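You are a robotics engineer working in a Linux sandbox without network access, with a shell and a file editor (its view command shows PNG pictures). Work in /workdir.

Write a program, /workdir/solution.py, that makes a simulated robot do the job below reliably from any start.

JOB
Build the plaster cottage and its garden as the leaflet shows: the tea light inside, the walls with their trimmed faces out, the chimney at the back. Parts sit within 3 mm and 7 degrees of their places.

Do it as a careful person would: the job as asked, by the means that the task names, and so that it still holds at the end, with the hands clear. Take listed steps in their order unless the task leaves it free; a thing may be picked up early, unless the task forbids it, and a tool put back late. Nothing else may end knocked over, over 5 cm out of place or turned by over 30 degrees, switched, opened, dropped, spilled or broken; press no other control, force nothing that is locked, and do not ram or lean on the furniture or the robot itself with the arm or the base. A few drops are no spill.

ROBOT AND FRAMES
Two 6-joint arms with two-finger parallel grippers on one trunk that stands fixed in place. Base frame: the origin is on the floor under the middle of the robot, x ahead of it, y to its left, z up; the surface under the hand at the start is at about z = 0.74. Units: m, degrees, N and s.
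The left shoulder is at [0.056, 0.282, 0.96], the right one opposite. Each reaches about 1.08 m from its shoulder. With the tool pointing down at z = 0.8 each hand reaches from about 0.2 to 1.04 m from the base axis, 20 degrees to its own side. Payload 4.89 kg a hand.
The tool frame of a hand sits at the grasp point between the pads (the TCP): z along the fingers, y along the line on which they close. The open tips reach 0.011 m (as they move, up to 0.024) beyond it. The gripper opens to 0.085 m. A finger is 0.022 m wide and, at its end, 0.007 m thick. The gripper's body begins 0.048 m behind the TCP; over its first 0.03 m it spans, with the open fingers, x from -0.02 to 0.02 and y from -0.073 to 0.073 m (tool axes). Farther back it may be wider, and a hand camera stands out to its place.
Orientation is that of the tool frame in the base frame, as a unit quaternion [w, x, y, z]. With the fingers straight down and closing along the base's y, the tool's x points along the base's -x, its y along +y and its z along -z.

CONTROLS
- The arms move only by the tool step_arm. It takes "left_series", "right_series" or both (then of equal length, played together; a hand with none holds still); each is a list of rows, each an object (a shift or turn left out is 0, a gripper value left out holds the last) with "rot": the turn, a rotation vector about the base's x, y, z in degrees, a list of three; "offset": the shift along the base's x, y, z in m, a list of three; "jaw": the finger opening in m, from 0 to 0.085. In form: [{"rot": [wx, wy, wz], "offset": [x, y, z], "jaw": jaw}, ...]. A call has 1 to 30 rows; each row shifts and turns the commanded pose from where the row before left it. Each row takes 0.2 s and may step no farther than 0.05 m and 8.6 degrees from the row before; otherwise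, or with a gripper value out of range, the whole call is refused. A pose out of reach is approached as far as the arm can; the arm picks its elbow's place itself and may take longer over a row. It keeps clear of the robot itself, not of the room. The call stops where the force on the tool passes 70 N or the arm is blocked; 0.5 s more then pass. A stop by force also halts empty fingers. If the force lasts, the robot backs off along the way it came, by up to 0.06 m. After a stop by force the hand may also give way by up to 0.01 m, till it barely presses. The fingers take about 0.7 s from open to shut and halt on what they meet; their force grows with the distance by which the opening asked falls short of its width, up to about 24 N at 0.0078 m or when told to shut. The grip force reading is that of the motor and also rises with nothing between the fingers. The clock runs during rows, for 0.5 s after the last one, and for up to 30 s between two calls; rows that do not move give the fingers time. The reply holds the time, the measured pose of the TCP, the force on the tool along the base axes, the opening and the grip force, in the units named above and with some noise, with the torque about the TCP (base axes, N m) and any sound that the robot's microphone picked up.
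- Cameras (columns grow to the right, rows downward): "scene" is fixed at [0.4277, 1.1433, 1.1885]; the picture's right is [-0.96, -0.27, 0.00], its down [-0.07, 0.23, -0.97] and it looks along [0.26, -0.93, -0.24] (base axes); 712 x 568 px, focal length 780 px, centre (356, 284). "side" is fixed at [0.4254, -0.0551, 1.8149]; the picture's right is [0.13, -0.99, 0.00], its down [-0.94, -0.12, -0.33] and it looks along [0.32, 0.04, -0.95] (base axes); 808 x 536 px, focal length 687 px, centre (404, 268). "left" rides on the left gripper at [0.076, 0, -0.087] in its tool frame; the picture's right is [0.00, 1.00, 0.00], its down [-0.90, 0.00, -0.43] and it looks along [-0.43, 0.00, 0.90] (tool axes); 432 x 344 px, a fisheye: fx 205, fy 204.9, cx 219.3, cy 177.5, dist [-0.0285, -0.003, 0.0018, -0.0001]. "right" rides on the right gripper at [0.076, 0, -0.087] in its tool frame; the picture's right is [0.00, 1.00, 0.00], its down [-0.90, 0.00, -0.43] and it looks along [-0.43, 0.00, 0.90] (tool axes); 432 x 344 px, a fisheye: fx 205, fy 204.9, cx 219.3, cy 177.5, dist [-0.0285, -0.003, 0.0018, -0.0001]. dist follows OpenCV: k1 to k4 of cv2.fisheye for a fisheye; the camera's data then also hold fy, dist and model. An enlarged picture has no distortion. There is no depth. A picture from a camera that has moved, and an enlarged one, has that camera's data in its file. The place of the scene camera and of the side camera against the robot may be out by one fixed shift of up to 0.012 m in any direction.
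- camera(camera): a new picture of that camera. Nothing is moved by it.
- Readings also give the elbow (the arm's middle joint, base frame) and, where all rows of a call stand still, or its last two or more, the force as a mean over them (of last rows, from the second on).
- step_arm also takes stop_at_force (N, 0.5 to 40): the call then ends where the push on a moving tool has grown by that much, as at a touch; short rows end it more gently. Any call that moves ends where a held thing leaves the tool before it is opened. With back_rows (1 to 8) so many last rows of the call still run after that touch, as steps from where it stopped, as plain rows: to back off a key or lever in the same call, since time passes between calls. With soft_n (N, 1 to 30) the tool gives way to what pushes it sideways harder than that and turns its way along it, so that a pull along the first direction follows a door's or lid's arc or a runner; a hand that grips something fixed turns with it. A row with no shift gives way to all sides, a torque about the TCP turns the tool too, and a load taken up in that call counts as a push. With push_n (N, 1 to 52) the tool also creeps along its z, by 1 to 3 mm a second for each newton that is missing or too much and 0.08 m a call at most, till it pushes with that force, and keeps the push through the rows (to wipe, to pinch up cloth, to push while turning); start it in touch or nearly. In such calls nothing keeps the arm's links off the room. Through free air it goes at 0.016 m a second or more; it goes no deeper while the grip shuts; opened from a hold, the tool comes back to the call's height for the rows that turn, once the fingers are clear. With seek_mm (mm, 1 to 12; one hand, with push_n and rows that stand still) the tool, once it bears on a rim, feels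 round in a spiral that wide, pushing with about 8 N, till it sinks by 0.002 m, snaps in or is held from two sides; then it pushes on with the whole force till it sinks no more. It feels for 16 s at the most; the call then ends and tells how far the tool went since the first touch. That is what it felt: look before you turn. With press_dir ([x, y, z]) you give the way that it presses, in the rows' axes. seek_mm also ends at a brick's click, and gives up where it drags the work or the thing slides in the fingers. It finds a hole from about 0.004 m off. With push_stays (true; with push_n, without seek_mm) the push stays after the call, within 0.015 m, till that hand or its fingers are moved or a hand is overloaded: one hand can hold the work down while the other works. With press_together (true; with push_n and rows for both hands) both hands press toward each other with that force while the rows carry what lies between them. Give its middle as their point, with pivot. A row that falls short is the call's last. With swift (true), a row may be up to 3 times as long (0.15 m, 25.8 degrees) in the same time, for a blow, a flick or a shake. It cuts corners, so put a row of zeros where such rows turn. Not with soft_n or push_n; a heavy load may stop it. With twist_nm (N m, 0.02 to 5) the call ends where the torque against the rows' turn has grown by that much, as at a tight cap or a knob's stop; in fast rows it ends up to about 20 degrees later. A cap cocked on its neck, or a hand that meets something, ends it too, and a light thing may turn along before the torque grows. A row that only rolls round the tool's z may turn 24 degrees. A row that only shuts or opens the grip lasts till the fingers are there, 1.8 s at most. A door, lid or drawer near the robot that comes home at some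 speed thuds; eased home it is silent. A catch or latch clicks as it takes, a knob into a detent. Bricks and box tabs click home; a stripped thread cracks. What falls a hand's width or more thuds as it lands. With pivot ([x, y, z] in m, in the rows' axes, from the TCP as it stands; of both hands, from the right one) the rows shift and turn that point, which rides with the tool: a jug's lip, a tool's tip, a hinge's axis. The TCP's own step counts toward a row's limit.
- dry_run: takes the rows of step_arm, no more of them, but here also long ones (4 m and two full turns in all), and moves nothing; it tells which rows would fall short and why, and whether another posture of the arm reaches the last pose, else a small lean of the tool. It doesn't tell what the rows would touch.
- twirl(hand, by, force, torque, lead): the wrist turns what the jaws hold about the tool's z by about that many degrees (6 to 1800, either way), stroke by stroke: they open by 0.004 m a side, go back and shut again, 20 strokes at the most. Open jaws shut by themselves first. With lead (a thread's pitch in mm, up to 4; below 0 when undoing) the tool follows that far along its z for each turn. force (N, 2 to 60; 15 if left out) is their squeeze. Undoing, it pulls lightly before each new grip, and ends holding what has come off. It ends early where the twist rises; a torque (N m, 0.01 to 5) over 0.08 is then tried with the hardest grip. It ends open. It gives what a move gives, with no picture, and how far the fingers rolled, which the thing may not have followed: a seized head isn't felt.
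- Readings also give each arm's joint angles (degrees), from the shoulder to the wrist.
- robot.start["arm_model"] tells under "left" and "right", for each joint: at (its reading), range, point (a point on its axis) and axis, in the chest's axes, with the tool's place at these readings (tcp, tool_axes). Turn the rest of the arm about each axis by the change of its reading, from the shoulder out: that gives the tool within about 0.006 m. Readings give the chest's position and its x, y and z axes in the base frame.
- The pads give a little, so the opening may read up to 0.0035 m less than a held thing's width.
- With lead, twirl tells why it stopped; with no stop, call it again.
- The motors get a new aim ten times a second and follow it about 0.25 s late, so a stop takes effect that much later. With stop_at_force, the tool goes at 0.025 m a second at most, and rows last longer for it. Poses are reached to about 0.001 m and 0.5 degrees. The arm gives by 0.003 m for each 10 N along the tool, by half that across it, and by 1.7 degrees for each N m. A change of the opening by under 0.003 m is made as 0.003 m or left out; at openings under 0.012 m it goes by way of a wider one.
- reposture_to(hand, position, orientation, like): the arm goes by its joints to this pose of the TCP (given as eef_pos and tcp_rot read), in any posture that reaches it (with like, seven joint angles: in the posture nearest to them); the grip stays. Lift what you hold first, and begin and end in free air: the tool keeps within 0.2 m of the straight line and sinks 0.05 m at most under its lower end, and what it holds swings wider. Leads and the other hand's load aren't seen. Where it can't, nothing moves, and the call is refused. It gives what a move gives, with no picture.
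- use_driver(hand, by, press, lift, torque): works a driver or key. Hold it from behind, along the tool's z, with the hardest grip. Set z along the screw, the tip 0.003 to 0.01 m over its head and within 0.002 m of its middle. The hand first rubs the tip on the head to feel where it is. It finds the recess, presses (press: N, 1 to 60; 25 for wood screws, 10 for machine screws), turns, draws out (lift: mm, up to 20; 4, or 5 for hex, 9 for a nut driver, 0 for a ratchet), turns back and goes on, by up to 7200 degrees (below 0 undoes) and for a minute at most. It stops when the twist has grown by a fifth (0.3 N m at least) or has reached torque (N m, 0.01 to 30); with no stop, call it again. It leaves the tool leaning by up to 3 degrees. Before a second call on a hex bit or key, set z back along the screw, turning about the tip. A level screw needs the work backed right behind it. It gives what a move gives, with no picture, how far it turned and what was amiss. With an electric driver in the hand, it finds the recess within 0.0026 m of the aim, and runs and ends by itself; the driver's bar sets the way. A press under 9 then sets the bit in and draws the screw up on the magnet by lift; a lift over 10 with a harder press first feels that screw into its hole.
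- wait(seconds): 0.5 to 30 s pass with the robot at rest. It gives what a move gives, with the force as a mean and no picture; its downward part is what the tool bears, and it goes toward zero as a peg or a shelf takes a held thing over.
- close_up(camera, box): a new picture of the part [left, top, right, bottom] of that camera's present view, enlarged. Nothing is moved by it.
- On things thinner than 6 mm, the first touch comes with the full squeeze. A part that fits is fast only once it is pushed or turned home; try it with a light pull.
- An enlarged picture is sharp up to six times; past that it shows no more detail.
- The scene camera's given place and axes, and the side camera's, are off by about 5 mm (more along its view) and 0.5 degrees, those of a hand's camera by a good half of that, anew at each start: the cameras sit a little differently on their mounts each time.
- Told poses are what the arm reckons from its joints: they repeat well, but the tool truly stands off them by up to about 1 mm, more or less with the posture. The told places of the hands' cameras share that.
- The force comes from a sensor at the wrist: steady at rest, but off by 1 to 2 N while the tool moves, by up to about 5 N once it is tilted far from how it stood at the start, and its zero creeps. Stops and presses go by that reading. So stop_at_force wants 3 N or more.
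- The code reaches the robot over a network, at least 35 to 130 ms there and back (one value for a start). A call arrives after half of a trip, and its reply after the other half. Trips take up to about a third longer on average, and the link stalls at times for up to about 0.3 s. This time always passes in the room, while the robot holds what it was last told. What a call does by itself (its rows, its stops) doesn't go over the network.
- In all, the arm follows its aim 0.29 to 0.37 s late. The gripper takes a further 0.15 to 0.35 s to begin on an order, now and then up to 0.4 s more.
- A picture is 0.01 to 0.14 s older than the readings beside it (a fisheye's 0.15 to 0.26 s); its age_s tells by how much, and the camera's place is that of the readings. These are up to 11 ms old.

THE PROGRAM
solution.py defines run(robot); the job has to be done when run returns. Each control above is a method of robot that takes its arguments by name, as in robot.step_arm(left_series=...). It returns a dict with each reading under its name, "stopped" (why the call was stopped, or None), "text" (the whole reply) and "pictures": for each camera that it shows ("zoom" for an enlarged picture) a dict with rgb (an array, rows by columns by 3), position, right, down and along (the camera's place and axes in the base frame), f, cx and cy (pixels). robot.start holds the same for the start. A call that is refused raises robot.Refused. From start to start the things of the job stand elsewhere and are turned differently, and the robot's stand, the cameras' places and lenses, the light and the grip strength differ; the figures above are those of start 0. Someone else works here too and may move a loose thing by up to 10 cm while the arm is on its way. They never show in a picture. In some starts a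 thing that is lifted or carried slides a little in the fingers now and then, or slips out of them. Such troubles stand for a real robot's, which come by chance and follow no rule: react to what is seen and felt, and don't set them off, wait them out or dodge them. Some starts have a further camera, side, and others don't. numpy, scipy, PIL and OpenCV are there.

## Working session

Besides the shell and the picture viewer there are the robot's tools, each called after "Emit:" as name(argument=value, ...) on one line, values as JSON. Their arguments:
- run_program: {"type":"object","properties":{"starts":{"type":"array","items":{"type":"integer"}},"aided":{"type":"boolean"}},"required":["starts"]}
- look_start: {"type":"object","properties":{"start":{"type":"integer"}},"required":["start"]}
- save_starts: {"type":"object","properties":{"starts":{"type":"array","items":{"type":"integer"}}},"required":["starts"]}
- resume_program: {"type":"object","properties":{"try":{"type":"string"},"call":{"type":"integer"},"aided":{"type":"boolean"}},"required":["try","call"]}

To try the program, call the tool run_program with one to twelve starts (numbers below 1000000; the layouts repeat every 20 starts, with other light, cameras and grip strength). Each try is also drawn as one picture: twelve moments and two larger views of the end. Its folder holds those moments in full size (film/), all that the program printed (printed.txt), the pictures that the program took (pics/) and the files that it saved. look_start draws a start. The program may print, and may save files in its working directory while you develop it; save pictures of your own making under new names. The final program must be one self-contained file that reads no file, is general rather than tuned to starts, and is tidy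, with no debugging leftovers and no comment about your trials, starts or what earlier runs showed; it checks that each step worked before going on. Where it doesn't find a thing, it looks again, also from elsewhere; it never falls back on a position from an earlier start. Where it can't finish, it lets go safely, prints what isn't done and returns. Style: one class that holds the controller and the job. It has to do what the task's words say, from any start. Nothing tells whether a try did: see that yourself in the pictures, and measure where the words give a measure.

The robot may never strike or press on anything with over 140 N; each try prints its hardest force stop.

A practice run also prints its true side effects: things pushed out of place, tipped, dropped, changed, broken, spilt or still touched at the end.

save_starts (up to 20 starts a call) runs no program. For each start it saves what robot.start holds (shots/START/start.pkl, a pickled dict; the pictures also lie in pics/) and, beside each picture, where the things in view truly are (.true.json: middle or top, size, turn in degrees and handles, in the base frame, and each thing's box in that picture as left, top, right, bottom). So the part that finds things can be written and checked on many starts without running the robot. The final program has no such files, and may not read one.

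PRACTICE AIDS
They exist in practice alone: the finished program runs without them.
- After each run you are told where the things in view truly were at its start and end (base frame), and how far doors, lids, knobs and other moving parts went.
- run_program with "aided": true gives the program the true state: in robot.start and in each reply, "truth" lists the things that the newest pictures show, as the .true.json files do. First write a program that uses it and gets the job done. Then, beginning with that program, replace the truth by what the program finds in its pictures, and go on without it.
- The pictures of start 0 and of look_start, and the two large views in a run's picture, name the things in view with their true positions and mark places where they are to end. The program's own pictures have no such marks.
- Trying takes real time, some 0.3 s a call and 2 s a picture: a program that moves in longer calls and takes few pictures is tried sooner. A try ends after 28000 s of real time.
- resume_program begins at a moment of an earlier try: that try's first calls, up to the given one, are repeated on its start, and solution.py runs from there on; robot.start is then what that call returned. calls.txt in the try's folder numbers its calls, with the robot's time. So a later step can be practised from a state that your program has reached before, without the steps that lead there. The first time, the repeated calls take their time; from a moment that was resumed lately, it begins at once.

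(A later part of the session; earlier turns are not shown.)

Emit:
run_program(starts=[1,2,3,4,5,6,7,8], aided=true)

```text
start 1: the program ran to its end; ended at 445 s after 244 calls; force stops 0; side effects: ct frog is still touched; picture: runs/018_start1/film.png
truly, at the start (base frame, m): garden base middle [0.868, -0.186, 0.748], turned 96.0 degrees; door gable middle [0.892, 0.119, 0.797], turned -95.0 degrees; heart gable middle [0.882, 0.007, 0.797], turned -95.0 degrees; window wall middle [0.827, 0.124, 0.776], turned -95.0 degrees; picket fence middle [0.762, 0.13, 0.768], turned -95.0 degrees; window wall middle [0.817, 0.013, 0.776], turned -95.0 degrees; picket fence middle [0.752, 0.019, 0.768], turned -95.0 degrees; cottage roof middle [0.876, -0.421, 0.78], turned 4.0 degrees; chimney middle [0.946, -0.525, 0.754], turned -87.0 degrees; battery tea light middle [0.712, -0.134, 0.758], turned -131.0 degrees; garden tree middle [0.734, -0.359, 0.772], turned -173.0 degrees; garden tree middle [0.763, -0.523, 0.772], turned 166.0 degrees; toadstool middle [0.682, -0.063, 0.758], turned -173.0 degrees; pond frog middle [0.725, -0.292, 0.746], turned 75.0 degrees; gift bow cast middle [0.727, 0.371, 0.746], turned -75.0 degrees
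truly, at the end (base frame, m): garden base middle [0.869, -0.187, 0.748], turned 96.0 degrees; door gable middle [0.881, -0.186, 0.797], turned 95.0 degrees; heart gable middle [0.801, -0.193, 0.797], turned -84.0 degrees; window wall middle [0.837, -0.154, 0.776], turned -174.0 degrees; picket fence middle [0.762, 0.13, 0.768], turned -95.0 degrees; window wall middle [0.845, -0.224, 0.776], turned 6.0 degrees; picket fence middle [0.752, 0.019, 0.768], turned -95.0 degrees; cottage roof middle [0.841, -0.189, 0.835], turned 95.0 degrees; chimney middle [0.808, -0.192, 0.879], turned -85.0 degrees; battery tea light middle [0.84, -0.189, 0.765], turned -140.0 degrees; garden tree middle [0.826, -0.277, 0.78], turned -92.0 degrees; garden tree middle [0.808, -0.106, 0.78], turned 111.0 degrees; toadstool middle [0.682, -0.063, 0.758], turned -173.0 degrees; pond frog middle [0.88, -0.115, 0.768], turned 100.0 degrees; panel rack middle [0.822, 0.069, 0.748], turned -95.0 degrees; leaflet middle [1.138, -0.191, 0.873], turned -83.0 degrees
frog: the frog slipped out
~~~^^
  File "solution.py", line 1479, in recover
    raise RuntimeError("load")
RuntimeError: load

start 2: the program ran to its end; ended at 536 s after 300 calls; force stops 0; side effects: none; picture: runs/018_start2/film.png
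truly, at the start (base frame, m): garden base middle [0.756, -0.179, 0.748], turned -76.0 degrees; door gable middle [0.722, 0.157, 0.797], turned -80.0 degrees; heart gable middle [0.741, 0.047, 0.797], turned -80.0 degrees; window wall middle [0.658, 0.146, 0.776], turned -80.0 degrees; picket fence middle [0.594, 0.135, 0.768], turned -80.0 degrees; window wall middle [0.677, 0.036, 0.776], turned -80.0 degrees; picket fence middle [0.613, 0.024, 0.768], turned -80.0 degrees; cottage roof middle [0.687, -0.58, 0.78], turned 108.0 degrees; chimney middle [0.82, -0.482, 0.754], turned 11.0 degrees; battery tea light middle [0.595, -0.108, 0.758], turned -57.0 degrees; garden tree middle [0.886, -0.52, 0.772], turned 89.0 degrees; garden tree middle [0.939, -0.513, 0.772], turned 78.0 degrees; toadstool middle [0.894, -0.449, 0.758], turned -104.0 degrees; pond frog middle [0.598, -0.22, 0.746], turned -32.0 degrees; panel rack middle [0.668, 0.091, 0.748], turned -80.0 degrees; gift bow cast middle [0.677, 0.371, 0.746], turned -75.0 degrees
truly, at the end (base frame, m): garden base middle [0.757, -0.179, 0.748], turned -76.0 degrees; door gable middle [0.745, -0.182, 0.797], turned -76.0 degrees; heart gable middle [0.823, -0.162, 0.797], turned 104.0 degrees; window wall middle [0.775, -0.138, 0.776], turned -165.0 degrees; picket fence middle [0.676, -0.145, 0.768], turned -76.0 degrees; window wall middle [0.792, -0.206, 0.776], turned 14.0 degrees; picket fence middle [0.701, -0.246, 0.768], turned -77.0 degrees; cottage roof middle [0.784, -0.172, 0.835], turned -76.0 degrees; chimney middle [0.817, -0.164, 0.879], turned 14.0 degrees; battery tea light middle [0.784, -0.172, 0.765], turned -58.0 degrees; garden tree middle [0.787, -0.083, 0.78], turned 43.0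 degrees; garden tree middle [0.829, -0.25, 0.78], turned -159.0 degrees; toadstool middle [0.717, -0.106, 0.766], turned 180.0 degrees; pond frog middle [0.759, -0.26, 0.758], turned -78.0 degrees; mini sanding block middle [0.61, 0.59, 0.748], turned -78.0 degrees
The cottage and its garden are built.

start 3: the program ran to its end; ended at 584 s after 331 calls; force stops 0; side effects: none; picture: runs/018_start3/film.png
truly, at the start (base frame, m): garden base middle [0.764, -0.179, 0.748], turned 89.0 degrees; door gable middle [0.74, 0.182, 0.797], turned -108.0 degrees; heart gable middle [0.706, 0.075, 0.797], turned -108.0 degrees; window wall middle [0.678, 0.202, 0.776], turned -108.0 degrees; picket fence middle [0.616, 0.222, 0.768], turned -108.0 degrees; window wall middle [0.644, 0.096, 0.776], turned -108.0 degrees; picket fence middle [0.582, 0.116, 0.768], turned -108.0 degrees; cottage roof middle [0.778, -0.434, 0.78], turned -62.0 degrees; chimney middle [0.947, -0.576, 0.754], turned 87.0 degrees; battery tea light middle [0.584, -0.174, 0.758], turned 173.0 degrees; garden tree middle [0.584, -0.436, 0.772], turned -5.0 degrees; garden tree middle [0.658, -0.544, 0.772], turned 121.0 degrees; toadstool middle [0.54, -0.38, 0.758], turned -143.0 degrees; pond frog middle [0.626, -0.043, 0.746], turned 62.0 degrees; panel rack middle [0.661, 0.149, 0.748], turned -108.0 degrees; gift bow cast middle [0.627, 0.421, 0.746], turned -75.0 degrees
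truly, at the end (base frame, m): garden base middle [0.769, -0.178, 0.748], turned 87.0 degrees; door gable middle [0.781, -0.179, 0.797], turned 88.0 degrees; heart gable middle [0.701, -0.175, 0.797], turned -92.0 degrees; window wall middle [0.743, -0.142, 0.776], turned 177.0 degrees; picket fence middle [0.841, -0.129, 0.768], turned 87.0 degrees; window wall middle [0.74, -0.212, 0.776], turned -3.0 degrees; picket fence middle [0.837, -0.233, 0.768], turned 87.0 degrees; cottage roof middle [0.742, -0.177, 0.834], turned 88.0 degrees; chimney middle [0.709, -0.176, 0.878], turned 88.0 degrees; battery tea light middle [0.742, -0.177, 0.765], turned 170.0 degrees; garden tree middle [0.713, -0.262, 0.78], turned 82.0 degrees; garden tree middle [0.721, -0.089, 0.78], turned 73.0 degrees; toadstool middle [0.787, -0.26, 0.766], turned -41.0 degrees; pond frog middle [0.792, -0.101, 0.758], turned 85.0 degrees; mini sanding block middle [0.56, 0.64, 0.748], turned -78.0 degrees; gift butterfly cast middle [0.627, 0.51, 0.746], turned -110.0 degrees
The cottage and its garden are built.

start 4: the program ran to its end; ended at 341 s after 187 calls; force stops 0; side effects: none; picture: runs/018_start4/film.png
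truly, at the start (base frame, m): garden base middle [0.836, -0.141, 0.748], turned -93.0 degrees; door gable middle [0.879, 0.207, 0.797], turned -105.0 degrees; heart gable middle [0.849, 0.099, 0.797], turned -105.0 degrees; window wall middle [0.816, 0.224, 0.776], turned -105.0 degrees; picket fence middle [0.753, 0.242, 0.768], turned -105.0 degrees; window wall middle [0.786, 0.116, 0.776], turned -105.0 degrees; picket fence middle [0.724, 0.134, 0.768], turned -105.0 degrees; cottage roof middle [0.749, -0.543, 0.78], turned 109.0 degrees; chimney middle [0.869, -0.319, 0.754], turned -176.0 degrees; battery tea light middle [0.651, 0.068, 0.758], turned -4.0 degrees; garden tree middle [0.68, -0.043, 0.772], turned -15.0 degrees; garden tree middle [0.811, -0.336, 0.772], turned 23.0 degrees; toadstool middle [0.68, -0.301, 0.758], turned -163.0 degrees; pond frog middle [0.856, -0.403, 0.746], turned 93.0 degrees; panel rack middle [0.801, 0.17, 0.748], turned -105.0 degrees; gift bow cast middle [0.677, 0.421, 0.746], turned -75.0 degrees
truly, at the end (base frame, m): garden base middle [0.839, -0.141, 0.748], turned -93.0 degrees; door gable middle [0.827, -0.141, 0.798], turned -93.0 degrees; heart gable middle [0.907, -0.145, 0.797], turned 87.0 degrees; window wall middle [0.865, -0.177, 0.776], turned -2.0 degrees; picket fence middle [0.754, 0.241, 0.768], turned -105.0 degrees; window wall middle [0.869, -0.107, 0.776], turned 177.0 degrees; picket fence middle [0.725, 0.133, 0.768], turned -105.0 degrees; cottage roof middle [0.742, -0.536, 0.78], turned 96.0 degrees; chimney middle [0.869, -0.319, 0.754], turned -176.0 degrees; battery tea light middle [0.867, -0.143, 0.765], turned -22.0 degrees; garden tree middle [0.68, -0.043, 0.772], turned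 -15.0 degrees; garden tree middle [0.811, -0.336, 0.772], turned 23.0 degrees; toadstool middle [0.68, -0.301, 0.758], turned -163.0 degrees; pond frog middle [0.856, -0.403, 0.746], turned 93.0 degrees; mini sanding block middle [0.61, 0.64, 0.748], turned -78.0 degrees
roof: the arm was stopped: stopped in row 5 (right hand): the held thing left the tool; the commanded pose is now the measured one
~~~^^
  File "solution.py", line 1479, in recover
    raise RuntimeError("load")
RuntimeError: load

start 5: the program ran to its end; ended at 490 s after 290 calls; force stops 0; side effects: none; picture: runs/018_start5/film.png
truly, at the start (base frame, m): garden base middle [0.875, -0.189, 0.748], turned -93.0 degrees; door gable middle [0.826, 0.136, 0.797], turned -84.0 degrees; heart gable middle [0.837, 0.025, 0.797], turned -84.0 degrees; window wall middle [0.761, 0.129, 0.776], turned -84.0 degrees; picket fence middle [0.696, 0.123, 0.768], turned -84.0 degrees; window wall middle [0.773, 0.018, 0.776], turned -84.0 degrees; picket fence middle [0.708, 0.011, 0.768], turned -84.0 degrees; cottage roof middle [0.829, -0.416, 0.78], turned 35.0 degrees; chimney middle [1.014, -0.517, 0.754], turned -43.0 degrees; battery tea light middle [0.735, -0.226, 0.758], turned -119.0 degrees; garden tree middle [0.863, -0.618, 0.772], turned -65.0 degrees; garden tree middle [0.613, -0.345, 0.772], turned -149.0 degrees; toadstool middle [0.676, -0.366, 0.758], turned -84.0 degrees; pond frog middle [0.646, -0.453, 0.746], turned 68.0 degrees; panel rack middle [0.767, 0.074, 0.748], turned -84.0 degrees; gift bow cast middle [0.727, 0.371, 0.746], turned -75.0 degrees
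truly, at the end (base frame, m): garden base middle [0.876, -0.19, 0.748], turned -93.0 degrees; door gable middle [0.864, -0.189, 0.797], turned -94.0 degrees; heart gable middle [0.944, -0.195, 0.797], turned 87.0 degrees; window wall middle [0.901, -0.226, 0.776], turned -3.0 degrees; picket fence middle [0.809, -0.134, 0.768], turned -94.0 degrees; window wall middle [0.906, -0.157, 0.776], turned 176.0 degrees; picket fence middle [0.803, -0.237, 0.768], turned -93.0 degrees; cottage roof middle [0.905, -0.192, 0.835], turned -94.0 degrees; chimney middle [0.939, -0.195, 0.879], turned -4.0 degrees; battery tea light middle [0.903, -0.192, 0.765], turned -108.0 degrees; garden tree middle [0.923, -0.28, 0.78], turned 37.0 degrees; garden tree middle [0.932, -0.108, 0.78], turned -93.0 degrees; toadstool middle [0.858, -0.109, 0.766], turned -177.0 degrees; pond frog middle [0.852, -0.267, 0.758], turned -95.0 degrees
The cottage and its garden are built.

start 6: the program ran to its end; ended at 538 s after 325 calls; force stops 0; side effects: none; picture: runs/018_start6/film.png
truly, at the start (base frame, m): garden base middle [0.725, -0.013, 0.748], turned -2.0 degrees; door gable middle [0.86, 0.31, 0.797], turned -96.0 degrees; heart gable middle [0.848, 0.199, 0.797], turned -96.0 degrees; window wall middle [0.795, 0.317, 0.776], turned -96.0 degrees; picket fence middle [0.73, 0.324, 0.768], turned -96.0 degrees; window wall middle [0.783, 0.206, 0.776], turned -96.0 degrees; picket fence middle [0.718, 0.213, 0.768], turned -96.0 degrees; cottage roof middle [0.717, -0.272, 0.78], turned -132.0 degrees; chimney middle [0.805, -0.154, 0.754], turned 63.0 degrees; battery tea light middle [0.564, 0.094, 0.758], turned 42.0 degrees; garden tree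 middle [0.536, -0.331, 0.772], turned 139.0 degrees; garden tree middle [0.592, -0.482, 0.772], turned 83.0 degrees; toadstool middle [0.608, 0.19, 0.758], turned -73.0 degrees; pond frog middle [0.574, -0.154, 0.746], turned 106.0 degrees; gift bow cast middle [0.627, 0.521, 0.746], turned -75.0 degrees; gift heart cast middle [0.711, 0.523, 0.746], turned -50.0 degrees
truly, at the end (base frame, m): garden base middle [0.725, -0.014, 0.748], turned -2.0 degrees; door gable middle [0.725, -0.026, 0.797], turned -1.0 degrees; heart gable middle [0.726, 0.054, 0.797], turned 179.0 degrees; window wall middle [0.76, 0.013, 0.776], turned 89.0 degrees; picket fence middle [0.775, -0.086, 0.768], turned -2.0 degrees; window wall middle [0.691, 0.015, 0.776], turned -91.0 degrees; picket fence middle [0.671, -0.082, 0.768], turned -2.0 degrees; cottage roof middle [0.725, 0.014, 0.835], turned -1.0 degrees; chimney middle [0.727, 0.049, 0.879], turned 89.0 degrees; battery tea light middle [0.725, 0.014, 0.765], turned 41.0 degrees; garden tree middle [0.64, 0.04, 0.78], turned 137.0 degrees; garden tree middle [0.812, 0.036, 0.78], turned 127.0 degrees; toadstool middle [0.643, -0.033, 0.766], turned -119.0 degrees; pond frog middle [0.801, -0.035, 0.758], turned -4.0 degrees; gift bow cast middle [0.627, 0.521, 0.746], turned -75.0 degrees; gift butterfly cast middle [0.627, 0.61, 0.746], turned -110.0 degrees
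The cottage and its garden are built.

start 7: the program ran to its end; ended at 544 s after 316 calls; force stops 0; side effects: none; picture: runs/018_start7/film.png
truly, at the start (base frame, m): garden base middle [0.794, -0.128, 0.748], turned -83.0 degrees; door gable middle [0.863, 0.281, 0.797], turned -86.0 degrees; heart gable middle [0.871, 0.17, 0.797], turned -86.0 degrees; window wall middle [0.799, 0.277, 0.776], turned -86.0 degrees; picket fence middle [0.734, 0.272, 0.768], turned -86.0 degrees; window wall middle [0.806, 0.165, 0.776], turned -86.0 degrees; picket fence middle [0.742, 0.16, 0.768], turned -86.0 degrees; cottage roof middle [0.836, -0.545, 0.78], turned 93.0 degrees; chimney middle [0.857, -0.397, 0.754], turned 24.0 degrees; battery tea light middle [0.573, 0.051, 0.758], turned -57.0 degrees; garden tree middle [0.85, -0.286, 0.772], turned 87.0 degrees; garden tree middle [0.724, -0.425, 0.772], turned 149.0 degrees; toadstool middle [0.652, -0.098, 0.758], turned 113.0 degrees; pond frog middle [0.646, -0.341, 0.746], turned -159.0 degrees; panel rack middle [0.803, 0.221, 0.748], turned -86.0 degrees; gift bow cast middle [0.677, 0.471, 0.746], turned -75.0 degrees
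truly, at the end (base frame, m): garden base middle [0.792, -0.126, 0.748], turned -85.0 degrees; door gable middle [0.78, -0.127, 0.797], turned -84.0 degrees; heart gable middle [0.86, -0.12, 0.797], turned 95.0 degrees; window wall middle [0.817, -0.088, 0.776], turned -175.0 degrees; picket fence middle [0.727, -0.183, 0.768], turned -85.0 degrees; window wall middle [0.823, -0.159, 0.776], turned 5.0 degrees; picket fence middle [0.718, -0.08, 0.768], turned -85.0 degrees; cottage roof middle [0.821, -0.123, 0.835], turned -85.0 degrees; chimney middle [0.854, -0.12, 0.878], turned 5.0 degrees; battery tea light middle [0.82, -0.123, 0.765], turned -82.0 degrees; garden tree middle [0.851, -0.208, 0.78], turned 166.0 degrees; garden tree middle [0.837, -0.036, 0.78], turned -131.0 degrees; toadstool middle [0.763, -0.048, 0.766], turned 14.0 degrees; pond frog middle [0.78, -0.205, 0.758], turned -87.0 degrees
The cottage and its garden are built.

start 8: the program ran to its end; ended at 444 s after 289 calls; force stops 0; side effects: ct side1 is still touched; picture: runs/018_start8/film.png
truly, at the start (base frame, m): garden base middle [0.799, -0.12, 0.748], turned -86.0 degrees; door gable middle [0.87, 0.185, 0.797], turned -87.0 degrees; heart gable middle [0.877, 0.074, 0.797], turned -87.0 degrees; window wall middle [0.805, 0.181, 0.776], turned -87.0 degrees; picket fence middle [0.74, 0.178, 0.768], turned -87.0 degrees; window wall middle [0.812, 0.07, 0.776], turned -87.0 degrees; picket fence middle [0.747, 0.066, 0.768], turned -87.0 degrees; cottage roof middle [0.86, -0.563, 0.78], turned 58.0 degrees; chimney middle [0.855, -0.286, 0.754], turned 106.0 degrees; battery tea light middle [0.607, -0.048, 0.758], turned -62.0 degrees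; garden tree middle [0.728, -0.525, 0.772], turned 78.0 degrees; garden tree middle [0.698, -0.34, 0.772], turned 40.0 degrees; toadstool middle [0.665, -0.022, 0.758], turned -94.0 degrees; pond frog middle [0.657, -0.155, 0.746], turned 180.0 degrees; gift bow cast middle [0.677, 0.421, 0.746], turned -75.0 degrees; panel rack middle [0.808, 0.126, 0.748], turned -87.0 degrees
truly, at the end (base frame, m): garden base middle [0.8, -0.12, 0.748], turned -86.0 degrees; door gable middle [0.788, -0.121, 0.798], turned -85.0 degrees; heart gable middle [0.868, -0.114, 0.797], turned 94.0 degrees; window wall middle [0.826, -0.083, 0.776], turned -175.0 degrees; picket fence middle [0.741, 0.177, 0.768], turned -86.0 degrees; window wall middle [0.833, -0.152, 0.839], turned 4.0 degrees; picket fence middle [0.749, 0.065, 0.768], turned -86.0 degrees; cottage roof middle [0.86, -0.563, 0.78], turned 58.0 degrees; chimney middle [0.855, -0.286, 0.754], turned 106.0 degrees; battery tea light middle [0.828, -0.118, 0.765], turned -73.0 degrees; garden tree middle [0.728, -0.525, 0.772], turned 78.0 degrees; garden tree middle [0.698, -0.34, 0.772], turned 40.0 degrees; toadstool middle [0.665, -0.022, 0.758], turned -94.0 degrees; pond frog middle [0.657, -0.155, 0.746], turned 180.0 degrees; leaflet middle [1.067, -0.187, 0.873], turned -103.0 degrees; panel rack middle [0.81, 0.126, 0.748], turned -86.0 degrees
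right wall: the right wall doesn't come to its place
right wall: the wall doesn't go into its place
~~~^^
  File "solution.py", line 1479, in recover
    raise RuntimeError("load")
RuntimeError: load
```

```bash
cd /workdir && ls src && wc -l src/*.py && cat mk.sh && cat src/a_geom.py src/b_models.py
```

```text
a_geom.py
b_models.py
c_vision.py
d_find.py
e_arm.py
f_plan.py
h_robot.py
i_look.py
j_job.py
  195 src/a_geom.py
  176 src/b_models.py
  303 src/c_vision.py
   90 src/d_find.py
   98 src/e_arm.py
  101 src/f_plan.py
  222 src/h_robot.py
  128 src/i_look.py
  191 src/j_job.py
 1504 total
#!/bin/bash
cd /workdir; cat src/[a-y]_*.py $1 > solution.py; python3 -c "import solution" && wc -l solution.py
"""Builds the plaster cottage and its garden with two arms and their hand cameras.

Every thing is a small solid model. Colours say roughly where it stands and its edges say exactly
where. For each part a planner picks a hand and a grip that reach both ends of the move clear of
everything else, by way of a resting place where no single grip does.
"""
from functools import lru_cache
from itertools import permutations, product
from types import SimpleNamespace as Record

import cv2
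import numpy as np
from scipy.spatial import ConvexHull
from scipy.spatial.transform import Rotation

MM = 0.001
DEG = np.pi / 180
UP = np.array([0.0, 0.0, 1.0])
HANDS = ("right", "left")


# ---------------------------------------------------------------- poses (4 x 4 matrices)

def pose(position=(0, 0, 0), turn=(0, 0, 0)):
    result = np.eye(4)
    result[:3, :3] = Rotation.from_rotvec(np.array(turn, float)).as_matrix()
    result[:3, 3] = position
    return result


def upright(x, y, z, yaw=0.0):
    return pose((x, y, z), (0, 0, yaw))


def invert(frame):
    return np.linalg.inv(frame)


def carry(frame, points):
    return np.asarray(points) @ frame[:3, :3].T + frame[:3, 3]


def shifted(frame, offset):
    return pose(offset) @ frame


def turn_between(first, second):
    """Rotation vector, in outer axes, that takes the first pose to the second."""
    return Rotation.from_matrix(second[:3, :3] @ first[:3, :3].T).as_rotvec()


def blend(first, second, share):
    result = pose(turn=turn_between(first, second) * share) @ first
    result[:3, 3] = first[:3, 3] + (second - first)[:3, 3] * share
    return result


def heading(frame):
    return np.arctan2(frame[1, 0], frame[0, 0])


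def wrap(angle, period=2 * np.pi):
    return (angle + period / 2) % period - period / 2


def length(vectors):
    return np.linalg.norm(vectors, axis=-1)


def unit(vectors):
    return vectors / np.maximum(length(vectors), 1e-12)[..., None]


def pointing_down(yaw=0.0, lean=0.0):
    """Tool axes with the camera toward the robot at yaw 0; lean swings the fingers away from the camera."""
    return pose(turn=(0, 0, yaw)) @ pose(turn=(0, np.pi - lean, 0))


# ---------------------------------------------------------------- solid models (drawn in mm, kept in m)

def box(xs, ys, zs):
    return np.array(list(product(xs, ys, zs)), float)


def slab(outline, ys):
    return np.array([(x, y, z) for x, z in outline for y in ys], float)


def post(outline, zs):
    return np.array([(x, y, z) for x, y in outline for z in zs], float)


def oval(x, y, rx, ry=None, count=32):
    angles = np.arange(count) * 2 * np.pi / count
    return np.c_[x + rx * np.cos(angles), y + (ry or rx) * np.sin(angles)]


def oblong(x, y, half_x, half_y, corner=0.0):
    signs = [(1, 1), (-1, 1), (-1, -1), (1, -1)]
    steps = np.linspace(0, np.pi / 2, 7) if corner else [0.0]
    return np.array([(x + sx * (half_x - corner) + corner * np.cos(k * np.pi / 2 + a),
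                      y + sy * (half_y - corner) + corner * np.sin(k * np.pi / 2 + a))
                     for k, (sx, sy) in enumerate(signs) for a in steps])


def lathe(profile):
    return np.vstack([post(oval(0, 0, radius), [z]) for radius, z in profile])


def ring_edges(points, normal):
    """Edges (from, to, normal, normal, only as an outline) of a flat painted figure."""
    return [(a, b, normal, normal, False) for a, b in zip(points, np.roll(points, -1, axis=0))]


def hull_planes(points):
    """Rows (normal, offset) of the faces of a convex piece; negative values are inside."""
    return np.unique(np.round(ConvexHull(points).equations, 6), axis=0)


def outside(planes, points):
    """Roughly how far points lie outside a convex piece."""
    return (points @ planes[:, :3].T + planes[:, 3]).max(axis=-1)


def hull_edges(points):
    hull = ConvexHull(points)
    edges = []
    for face, (corners, neighbours) in enumerate(zip(hull.simplices, hull.neighbors)):
        for k, other in enumerate(neighbours):
            first, second = hull.equations[face, :3], hull.equations[other, :3]
            if other > face and first @ second < np.cos(DEG):
                a, b = points[np.delete(corners, k)]
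                edges.append((a, b, first, second, first @ second > np.cos(40 * DEG)))
    return edges


def sample_edges(edges, spacing):
    """Rows (point, direction, normal, normal, only as an outline) spread along the edges."""
    rows = []
    for a, b, first, second, outline_only in edges:
        a, b = np.array(a, float), np.array(b, float)
        count = max(1, round(length(b - a) / spacing))
        rows += [np.r_[a + (b - a) * (k + 0.5) / count, unit(b - a), first, second, outline_only] for k in range(count)]
    return np.array(rows).reshape(-1, 13)


def sample_faces(points, count):
    """Rows (point, normal) spread over the surface of a convex piece."""
    hull = ConvexHull(points)
    corners = points[hull.simplices]
    areas = length(np.cross(corners[:, 1] - corners[:, 0], corners[:, 2] - corners[:, 0]))
    faces = np.searchsorted(np.cumsum(areas) / areas.sum(), (np.arange(count) + 0.5) / count)
    shares = np.random.default_rng(0).dirichlet((1, 1, 1), count)
    return np.c_[np.einsum("nk,nkd->nd", shares, corners[faces]), hull.equations[faces, :3]]


def spots(points, normal):
    return np.c_[points, np.tile(normal, (len(points), 1))]


def make_solid(pieces):
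    """The faces of convex pieces, with a ball round each."""
    centres = np.array([(piece.min(axis=0) + piece.max(axis=0)) / 2 for piece in pieces])
    return Record(planes=[hull_planes(piece) for piece in pieces], centres=centres,
                  radii=np.array([length(piece - centre).max() for piece, centre in zip(pieces, centres)]))


def make_shape(pieces, spacing, colours=(), painted=(), drawn=(), hidden=(), rounded=False):
    """A model of convex pieces.

    colours names the colour of the first pieces, painted adds (colour, spots) and drawn further edges;
    the hidden pieces take up room but lend no edges, and a rounded thing shows only its outline.
    """
    planes = [hull_planes(piece) for piece in pieces]

    def on_the_surface(rows, index):
        for other, faces in enumerate(planes):
            if other != index:
                rows = rows[outside(faces, rows[:, :3]) > 0.05]
        return rows

    edges = np.vstack([on_the_surface(sample_edges(hull_edges(piece), spacing), k) for k, piece in enumerate(pieces)]
                      + [sample_edges(drawn, spacing)])
    marks = {}
    for k, colour in enumerate(colours):
        marks.setdefault(colour, []).append(on_the_surface(sample_faces(pieces[k], 160), k))
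    for colour, rows in painted:
        marks.setdefault(colour, []).append(rows)
    pieces = [piece * MM for piece in (*pieces, *hidden)]
    corners = np.vstack(pieces)
    middle = (corners.min(axis=0) + corners.max(axis=0)) / 2
    return Record(points=edges[:, :3] * MM, directions=edges[:, 3:6], first=edges[:, 6:9], second=edges[:, 9:12],
                  outline_only=(edges[:, 12] > 0) | rounded, pieces=pieces, solid=make_solid(pieces),
                  marks={colour: np.vstack(rows) * [MM, MM, MM, 1, 1, 1] for colour, rows in marks.items()},
                  corners=corners, middle=middle, radius=length(corners - middle).max())


# ---------------------------------------------------------------- the kit
# A thing's origin is the middle of its foot. A panel is wide along x and has its trimmed face toward -y;
# the base has its path toward -y, the roof its peg toward +y and the frog its eyes toward +y.

PLATE, POND, FLOOR = 16.0, 12.0, 8.0
SLOT_SIZES = {"gable": (23, 6), "wall": (19, 6), "fence": (26, 5)}
RIDGE_TOP, ROOF_SEAT, PEG = 71.0, 53.5, 34.0
LEAFLET_LEAN = 30 * DEG
FRONT = np.array([0.0, -1.0, 0.0])

# Each place of the leaflet: kind of part, then x, y, z (mm) and turn (degrees) on the base.
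PLACES = {
    "tea light": ("light", 0, 28, FLOOR, 0),
    "back gable": ("heart gable", 0, 68, FLOOR, 180),
    "front gable": ("door gable", 0, -12, FLOOR, 0),
    "left wall": ("wall", -35, 28, FLOOR, -90),
    "right wall": ("wall", 35, 28, FLOOR, 90),
    "roof": ("roof", 0, 28, ROOF_SEAT, 0),
    "chimney": ("chimney", 0, 28 + PEG, ROOF_SEAT + RIDGE_TOP, 0),
    "left tree": ("tree", -86, 52, FLOOR, 0),
    "right tree": ("tree", 86, 52, FLOOR, 0),
    "frog": ("frog", 78, -22, POND, 0),
    "toadstool": ("toadstool", -80, -22, FLOOR, 0),
    "left fence": ("fence", -52, -70, FLOOR, 0),
    "right fence": ("fence", 52, -70, FLOOR, 0),
}
RACK_SLOTS = [(size, x, y) for size, y in (("gable", 65), ("wall", 0), ("fence", -65)) for x in (56, -56)]


def base_shape():
    slots = [oblong(0, y, 23, 6) for y in (68, -12)] + [oblong(x, 28, 6, 19) for x in (-35, 35)]
    slots += [oblong(x, -70, 26, 5) for x in (-52, 52)]
    holes = slots + [oval(0, 28, 18.8), oval(-86, 52, 14.7), oval(86, 52, 14.7), oval(-80, -22, 11.7)]
    pond = oval(78, -22, 22)
    stones = [oval(1, -29, 10, 6.6), oval(-3, -46, 10.6, 7.1), oval(3, -62, 9.2, 6.1), oval(-1, -77, 9.5, 6.4)]
    drawn = [edge for figure in (*holes, pond, *stones) for edge in ring_edges(post(figure, [PLATE]), UP)]
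    lawn = np.array([(x, y) for x in np.linspace(-104, 104, 20) for y in np.linspace(-78, 78, 15)])
    for figure in (*holes, pond, *stones):
        lawn = lawn[outside(hull_planes(post(figure, (-9, 9))), post(lawn, [0])) > 2]
    painted = [("green", spots(post(lawn, [PLATE]), UP)), ("blue", spots(post(oval(78, -22, 15, count=12), [POND]), UP)),
               ("not green", spots(post([figure.mean(axis=0) for figure in (*holes, *stones)], [PLATE - 3]), UP))]
    return make_shape([post(oblong(0, 0, 115, 88, 20), (0, PLATE))], 3, painted=painted, drawn=drawn)


def rack_shape():
    wood = post([(x, y) for x in np.linspace(-93, 93, 12) for y in np.linspace(-78, 78, 10)], [PLATE])
    around = post([(x, y) for x in np.linspace(-108, 108, 13) for y in np.linspace(-93, 93, 11) if abs(x) > 100 or abs(y) > 85], [PLATE])
    drawn = [edge for size, x, y in RACK_SLOTS for edge in ring_edges(post(oblong(x, y, *SLOT_SIZES[size]), [PLATE]), UP)]
    return make_shape([post(oblong(0, 0, 100, 85, 4), (0, PLATE))], 3, drawn=drawn,
                      painted=[("wood", spots(wood, UP)), ("not wood", spots(around, UP))])


def gable_shape(door):
    body = [(-40, 8), (40, 8), (40, 58), (0, 98), (-40, 58)]
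    trim = [(-35.3, 12.7), (35.3, 12.7), (35.3, 56), (0, 91.4), (-35.3, 56)]
    if door:
        figure = ("blue", spots(slab(oval(0, 28, 7, 11, 10), [-5]), FRONT))
    else:
        figure = ("red", spots(slab([(s * x, z) for x, z in ((17, 51), (15, 44), (9, 36), (3, 31)) for s in (1, -1)], [-5]), FRONT))
    return make_shape([slab(body, (-5, 5)), box((-22, 22), (-5, 5), (0.3, 8))], 1.5, painted=[figure],
                      drawn=ring_edges(slab(trim, [-5.1]), FRONT))


def wall_shape():
    shutters = [oblong(x, 33, 5.5, 12) for x in (-18.5, 18.5)]
    blue = slab([(x, z) for x in (-21, -16, 16, 21) for z in (27, 33, 39)], [-5])
    return make_shape([box((-34, 34), (-5, 5), (8, 56)), box((-18, 18), (-5, 5), (0.3, 8))], 1.5,
                      painted=[("blue", spots(blue, FRONT))],
                      drawn=[edge for figure in shutters for edge in ring_edges(slab(figure, [-5.1]), FRONT)])


def fence_shape():
    pickets = [slab([(x - 4.5, 8), (x + 4.5, 8), (x + 4.5, 34), (x, 39), (x - 4.5, 34)], (-4, 4)) for x in range(-26, 27, 13)]
    rails = [box((-26, 26), (-4, 4), (8, 13)), box((-26, 26), (-4, 4), (24, 29)), box((-25, 25), (-4, 4), (0.3, 8))]
    return make_shape(pickets + rails, 1.2, ["grey"] * len(pickets))


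def roof_shape():
    slopes = [slab([(0, 52.5), (s * 52.5, 0), (s * 57, 0), (s * 57, 4.3), (0, 61.3)], (-54, 54)) for s in (-1, 1)]
    ridge = box((-11, 11), (-54, 54), (51, RIDGE_TOP))
    peg = box((-5, 5), (PEG - 5, PEG + 5), (RIDGE_TOP, 80))
    return make_shape([*slopes, ridge, peg], 2, ["red", "red", "red", "grey"])


def chimney_shape():
    flue = oblong(0, 0, 5.7, 5.7)
    painted = [("dark", spots(post(oblong(0, 0, 2, 2), [28]), UP)), ("grey", spots(post(oblong(0, 0, 9, 9), [28]), UP))]
    return make_shape([box((-10.5, 10.5), (-10.5, 10.5), (0.5, 22)), box((-12.4, 12.4), (-12.4, 12.4), (22, 27.7))], 1,
                      painted=painted, drawn=ring_edges(post(flue, [28]), UP))


def light_shape():
    flame = lathe([(2, 19), (4.2, 23), (4.2, 26), (2.5, 31), (0.6, 35)])
    return make_shape([flame, lathe([(18, 0), (18, 18.8)])], 1.5, ["amber", "grey"])


def tree_shape():
    crown = lathe([(12, 24), (16.5, 30), (16.5, 48), (11.5, 57), (5, 64)])
    return make_shape([crown, lathe([(14, 0), (14, 14)]), lathe([(5, 14), (5, 24)])], 1.5, ["leaf"], rounded=True)


def toadstool_shape():
    cap = lathe([(16, 20), (16, 27.5), (13, 33), (7, 36)])
    return make_shape([cap, lathe([(11, 0), (11, 12), (9, 20)])], 1.5, ["red"], rounded=True)


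def frog_shape():
    outlines = [oval(0, 0, 19.2, 11.3), oval(-5.9, 10.6, 6.2, count=20), oval(5.9, 10.6, 6.2, count=20)]
    return make_shape([post(outline, (0.3, 8.5)) for outline in outlines], 1.2, ["lime"] * 3, rounded=True,
                      hidden=[post(oval(0, 2, 16, 12, 8), (8, 12))])


def leaflet_shape():
    """The origin is the middle of the sheet's lower edge."""
    def on_sheet(points, behind=0):
        return carry(pose(turn=(-LEAFLET_LEAN, 0, 0)), slab(points, np.atleast_1d(behind)))

    facing = carry(pose(turn=(-LEAFLET_LEAN, 0, 0)), FRONT)
    lawns = [(x + dx, z + dz) for x, z in ((-148, 215), (-52, 198), (52, 204), (154, 204), (-147, 113), (53, 113), (153, 113),
                                           (-147, 23), (-20, 28), (125, 22)) for dx, dz in ((-22, 10), (0, 0), (22, 10))]
    paper = [(x, z) for x in (-100, 0, 100) for z in (95, 125, 160, 255)] + [(-50, 125), (-95, 40), (50, 40), (195, 50)]
    figures = (("pale green", lawns), ("not pale green", paper), ("red", [(115, 60), (135, 60), (-20, 60), (-142, 148)]))
    return make_shape([on_sheet(oblong(0, 154, 210, 154), (0, 2))], 6,
                      painted=[(colour, spots(on_sheet(points), facing)) for colour, points in figures])


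SHAPES = {"base": base_shape(), "rack": rack_shape(), "leaflet": leaflet_shape(), "door gable": gable_shape(True),
          "heart gable": gable_shape(False), "wall": wall_shape(), "fence": fence_shape(), "roof": roof_shape(),
          "chimney": chimney_shape(), "light": light_shape(), "tree": tree_shape(), "toadstool": toadstool_shape(),
          "frog": frog_shape()}


# ---------------------------------------------------------------- the gripper (tool axes)

PAD_HALF, WIDEST = 11 * MM, 85 * MM
CAMERA_PLACE = np.array([0.076, 0, -0.087])


def tip_reach(opening):
    """How far the finger tips reach beyond the TCP."""
    return np.sqrt(0.0575 ** 2 - (opening / 2 - 0.0057) ** 2) - 0.033


def gripper_pieces(opening):
    """Convex pieces of the hand at this opening, the two pads first."""
    inner, tip = opening / 2 / MM, tip_reach(opening) / MM
    knuckle = (61 + opening / MM * 0.1, -63 - opening / MM * 0.2)
    pad = [(side * x, tip - back) for x, back in ((8.5, 0), (11, 2.5), (11, 37.5)) for side in (1, -1)]
    outlines = [(7.5, [(inner + 7, tip - 6), (inner + 11, tip - 6), (inner + 13.5, tip - 13), (inner + 14, tip - 37), (inner + 7, tip - 37)]),
                (14, [(inner + 2, tip - 37.5), (inner + 15, tip - 35), (inner + 31, tip - 49), (inner + 31, tip - 57), (inner + 2, tip - 57)]),
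                (19.5, [(inner + 1, tip - 42), (inner + 13, tip - 42), (20, -78), (7, -78)]),
                (12, [(inner + 31, tip - 49), knuckle, (knuckle[0] - 8, knuckle[1] - 8), (30, -88), (inner + 20, tip - 52)])]
    pieces = [slab(pad, (side * inner, side * (inner + 7.5))) for side in (1, -1)]
    pieces += [np.array([(x, side * y, z) for y, z in outline for x in (-half, half)])
               for half, outline in outlines for side in (1, -1)]
    pieces += [np.vstack([box((-20, 20), (-36, 36), [-63]), post(oval(0, 0, 39, count=12), (-85, -150))]),
               post(oval(0, 0, 45, count=12), (-150, -290)), box((-62, -35), (-20, 20), (-115, -68)),
               np.vstack([box((58, 100), (-19, 19), (-114, -72)), box([35], (-6, 6), (-120, -100))])]
    return [piece * MM for piece in pieces]


@lru_cache(maxsize=None)
def gripper_model(millimetres):
    """Points on the hand's skin, and the pieces that its own camera sees."""
    pieces = gripper_pieces(millimetres * MM)
    skin = []
    for k, piece in enumerate(pieces):
        spacing = 4 * MM if k < 4 else 7 * MM if k < 10 else 14 * MM
        skin += [piece, sample_edges(hull_edges(piece), spacing)[:, :3], sample_faces(piece, int(ConvexHull(piece).area / spacing ** 2 / 2))[:, :3]]
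    return Record(skin=np.vstack(skin), solid=make_solid(pieces[:11]))


def gripper(opening):
    return gripper_model(round(min(opening, WIDEST) / MM))
```

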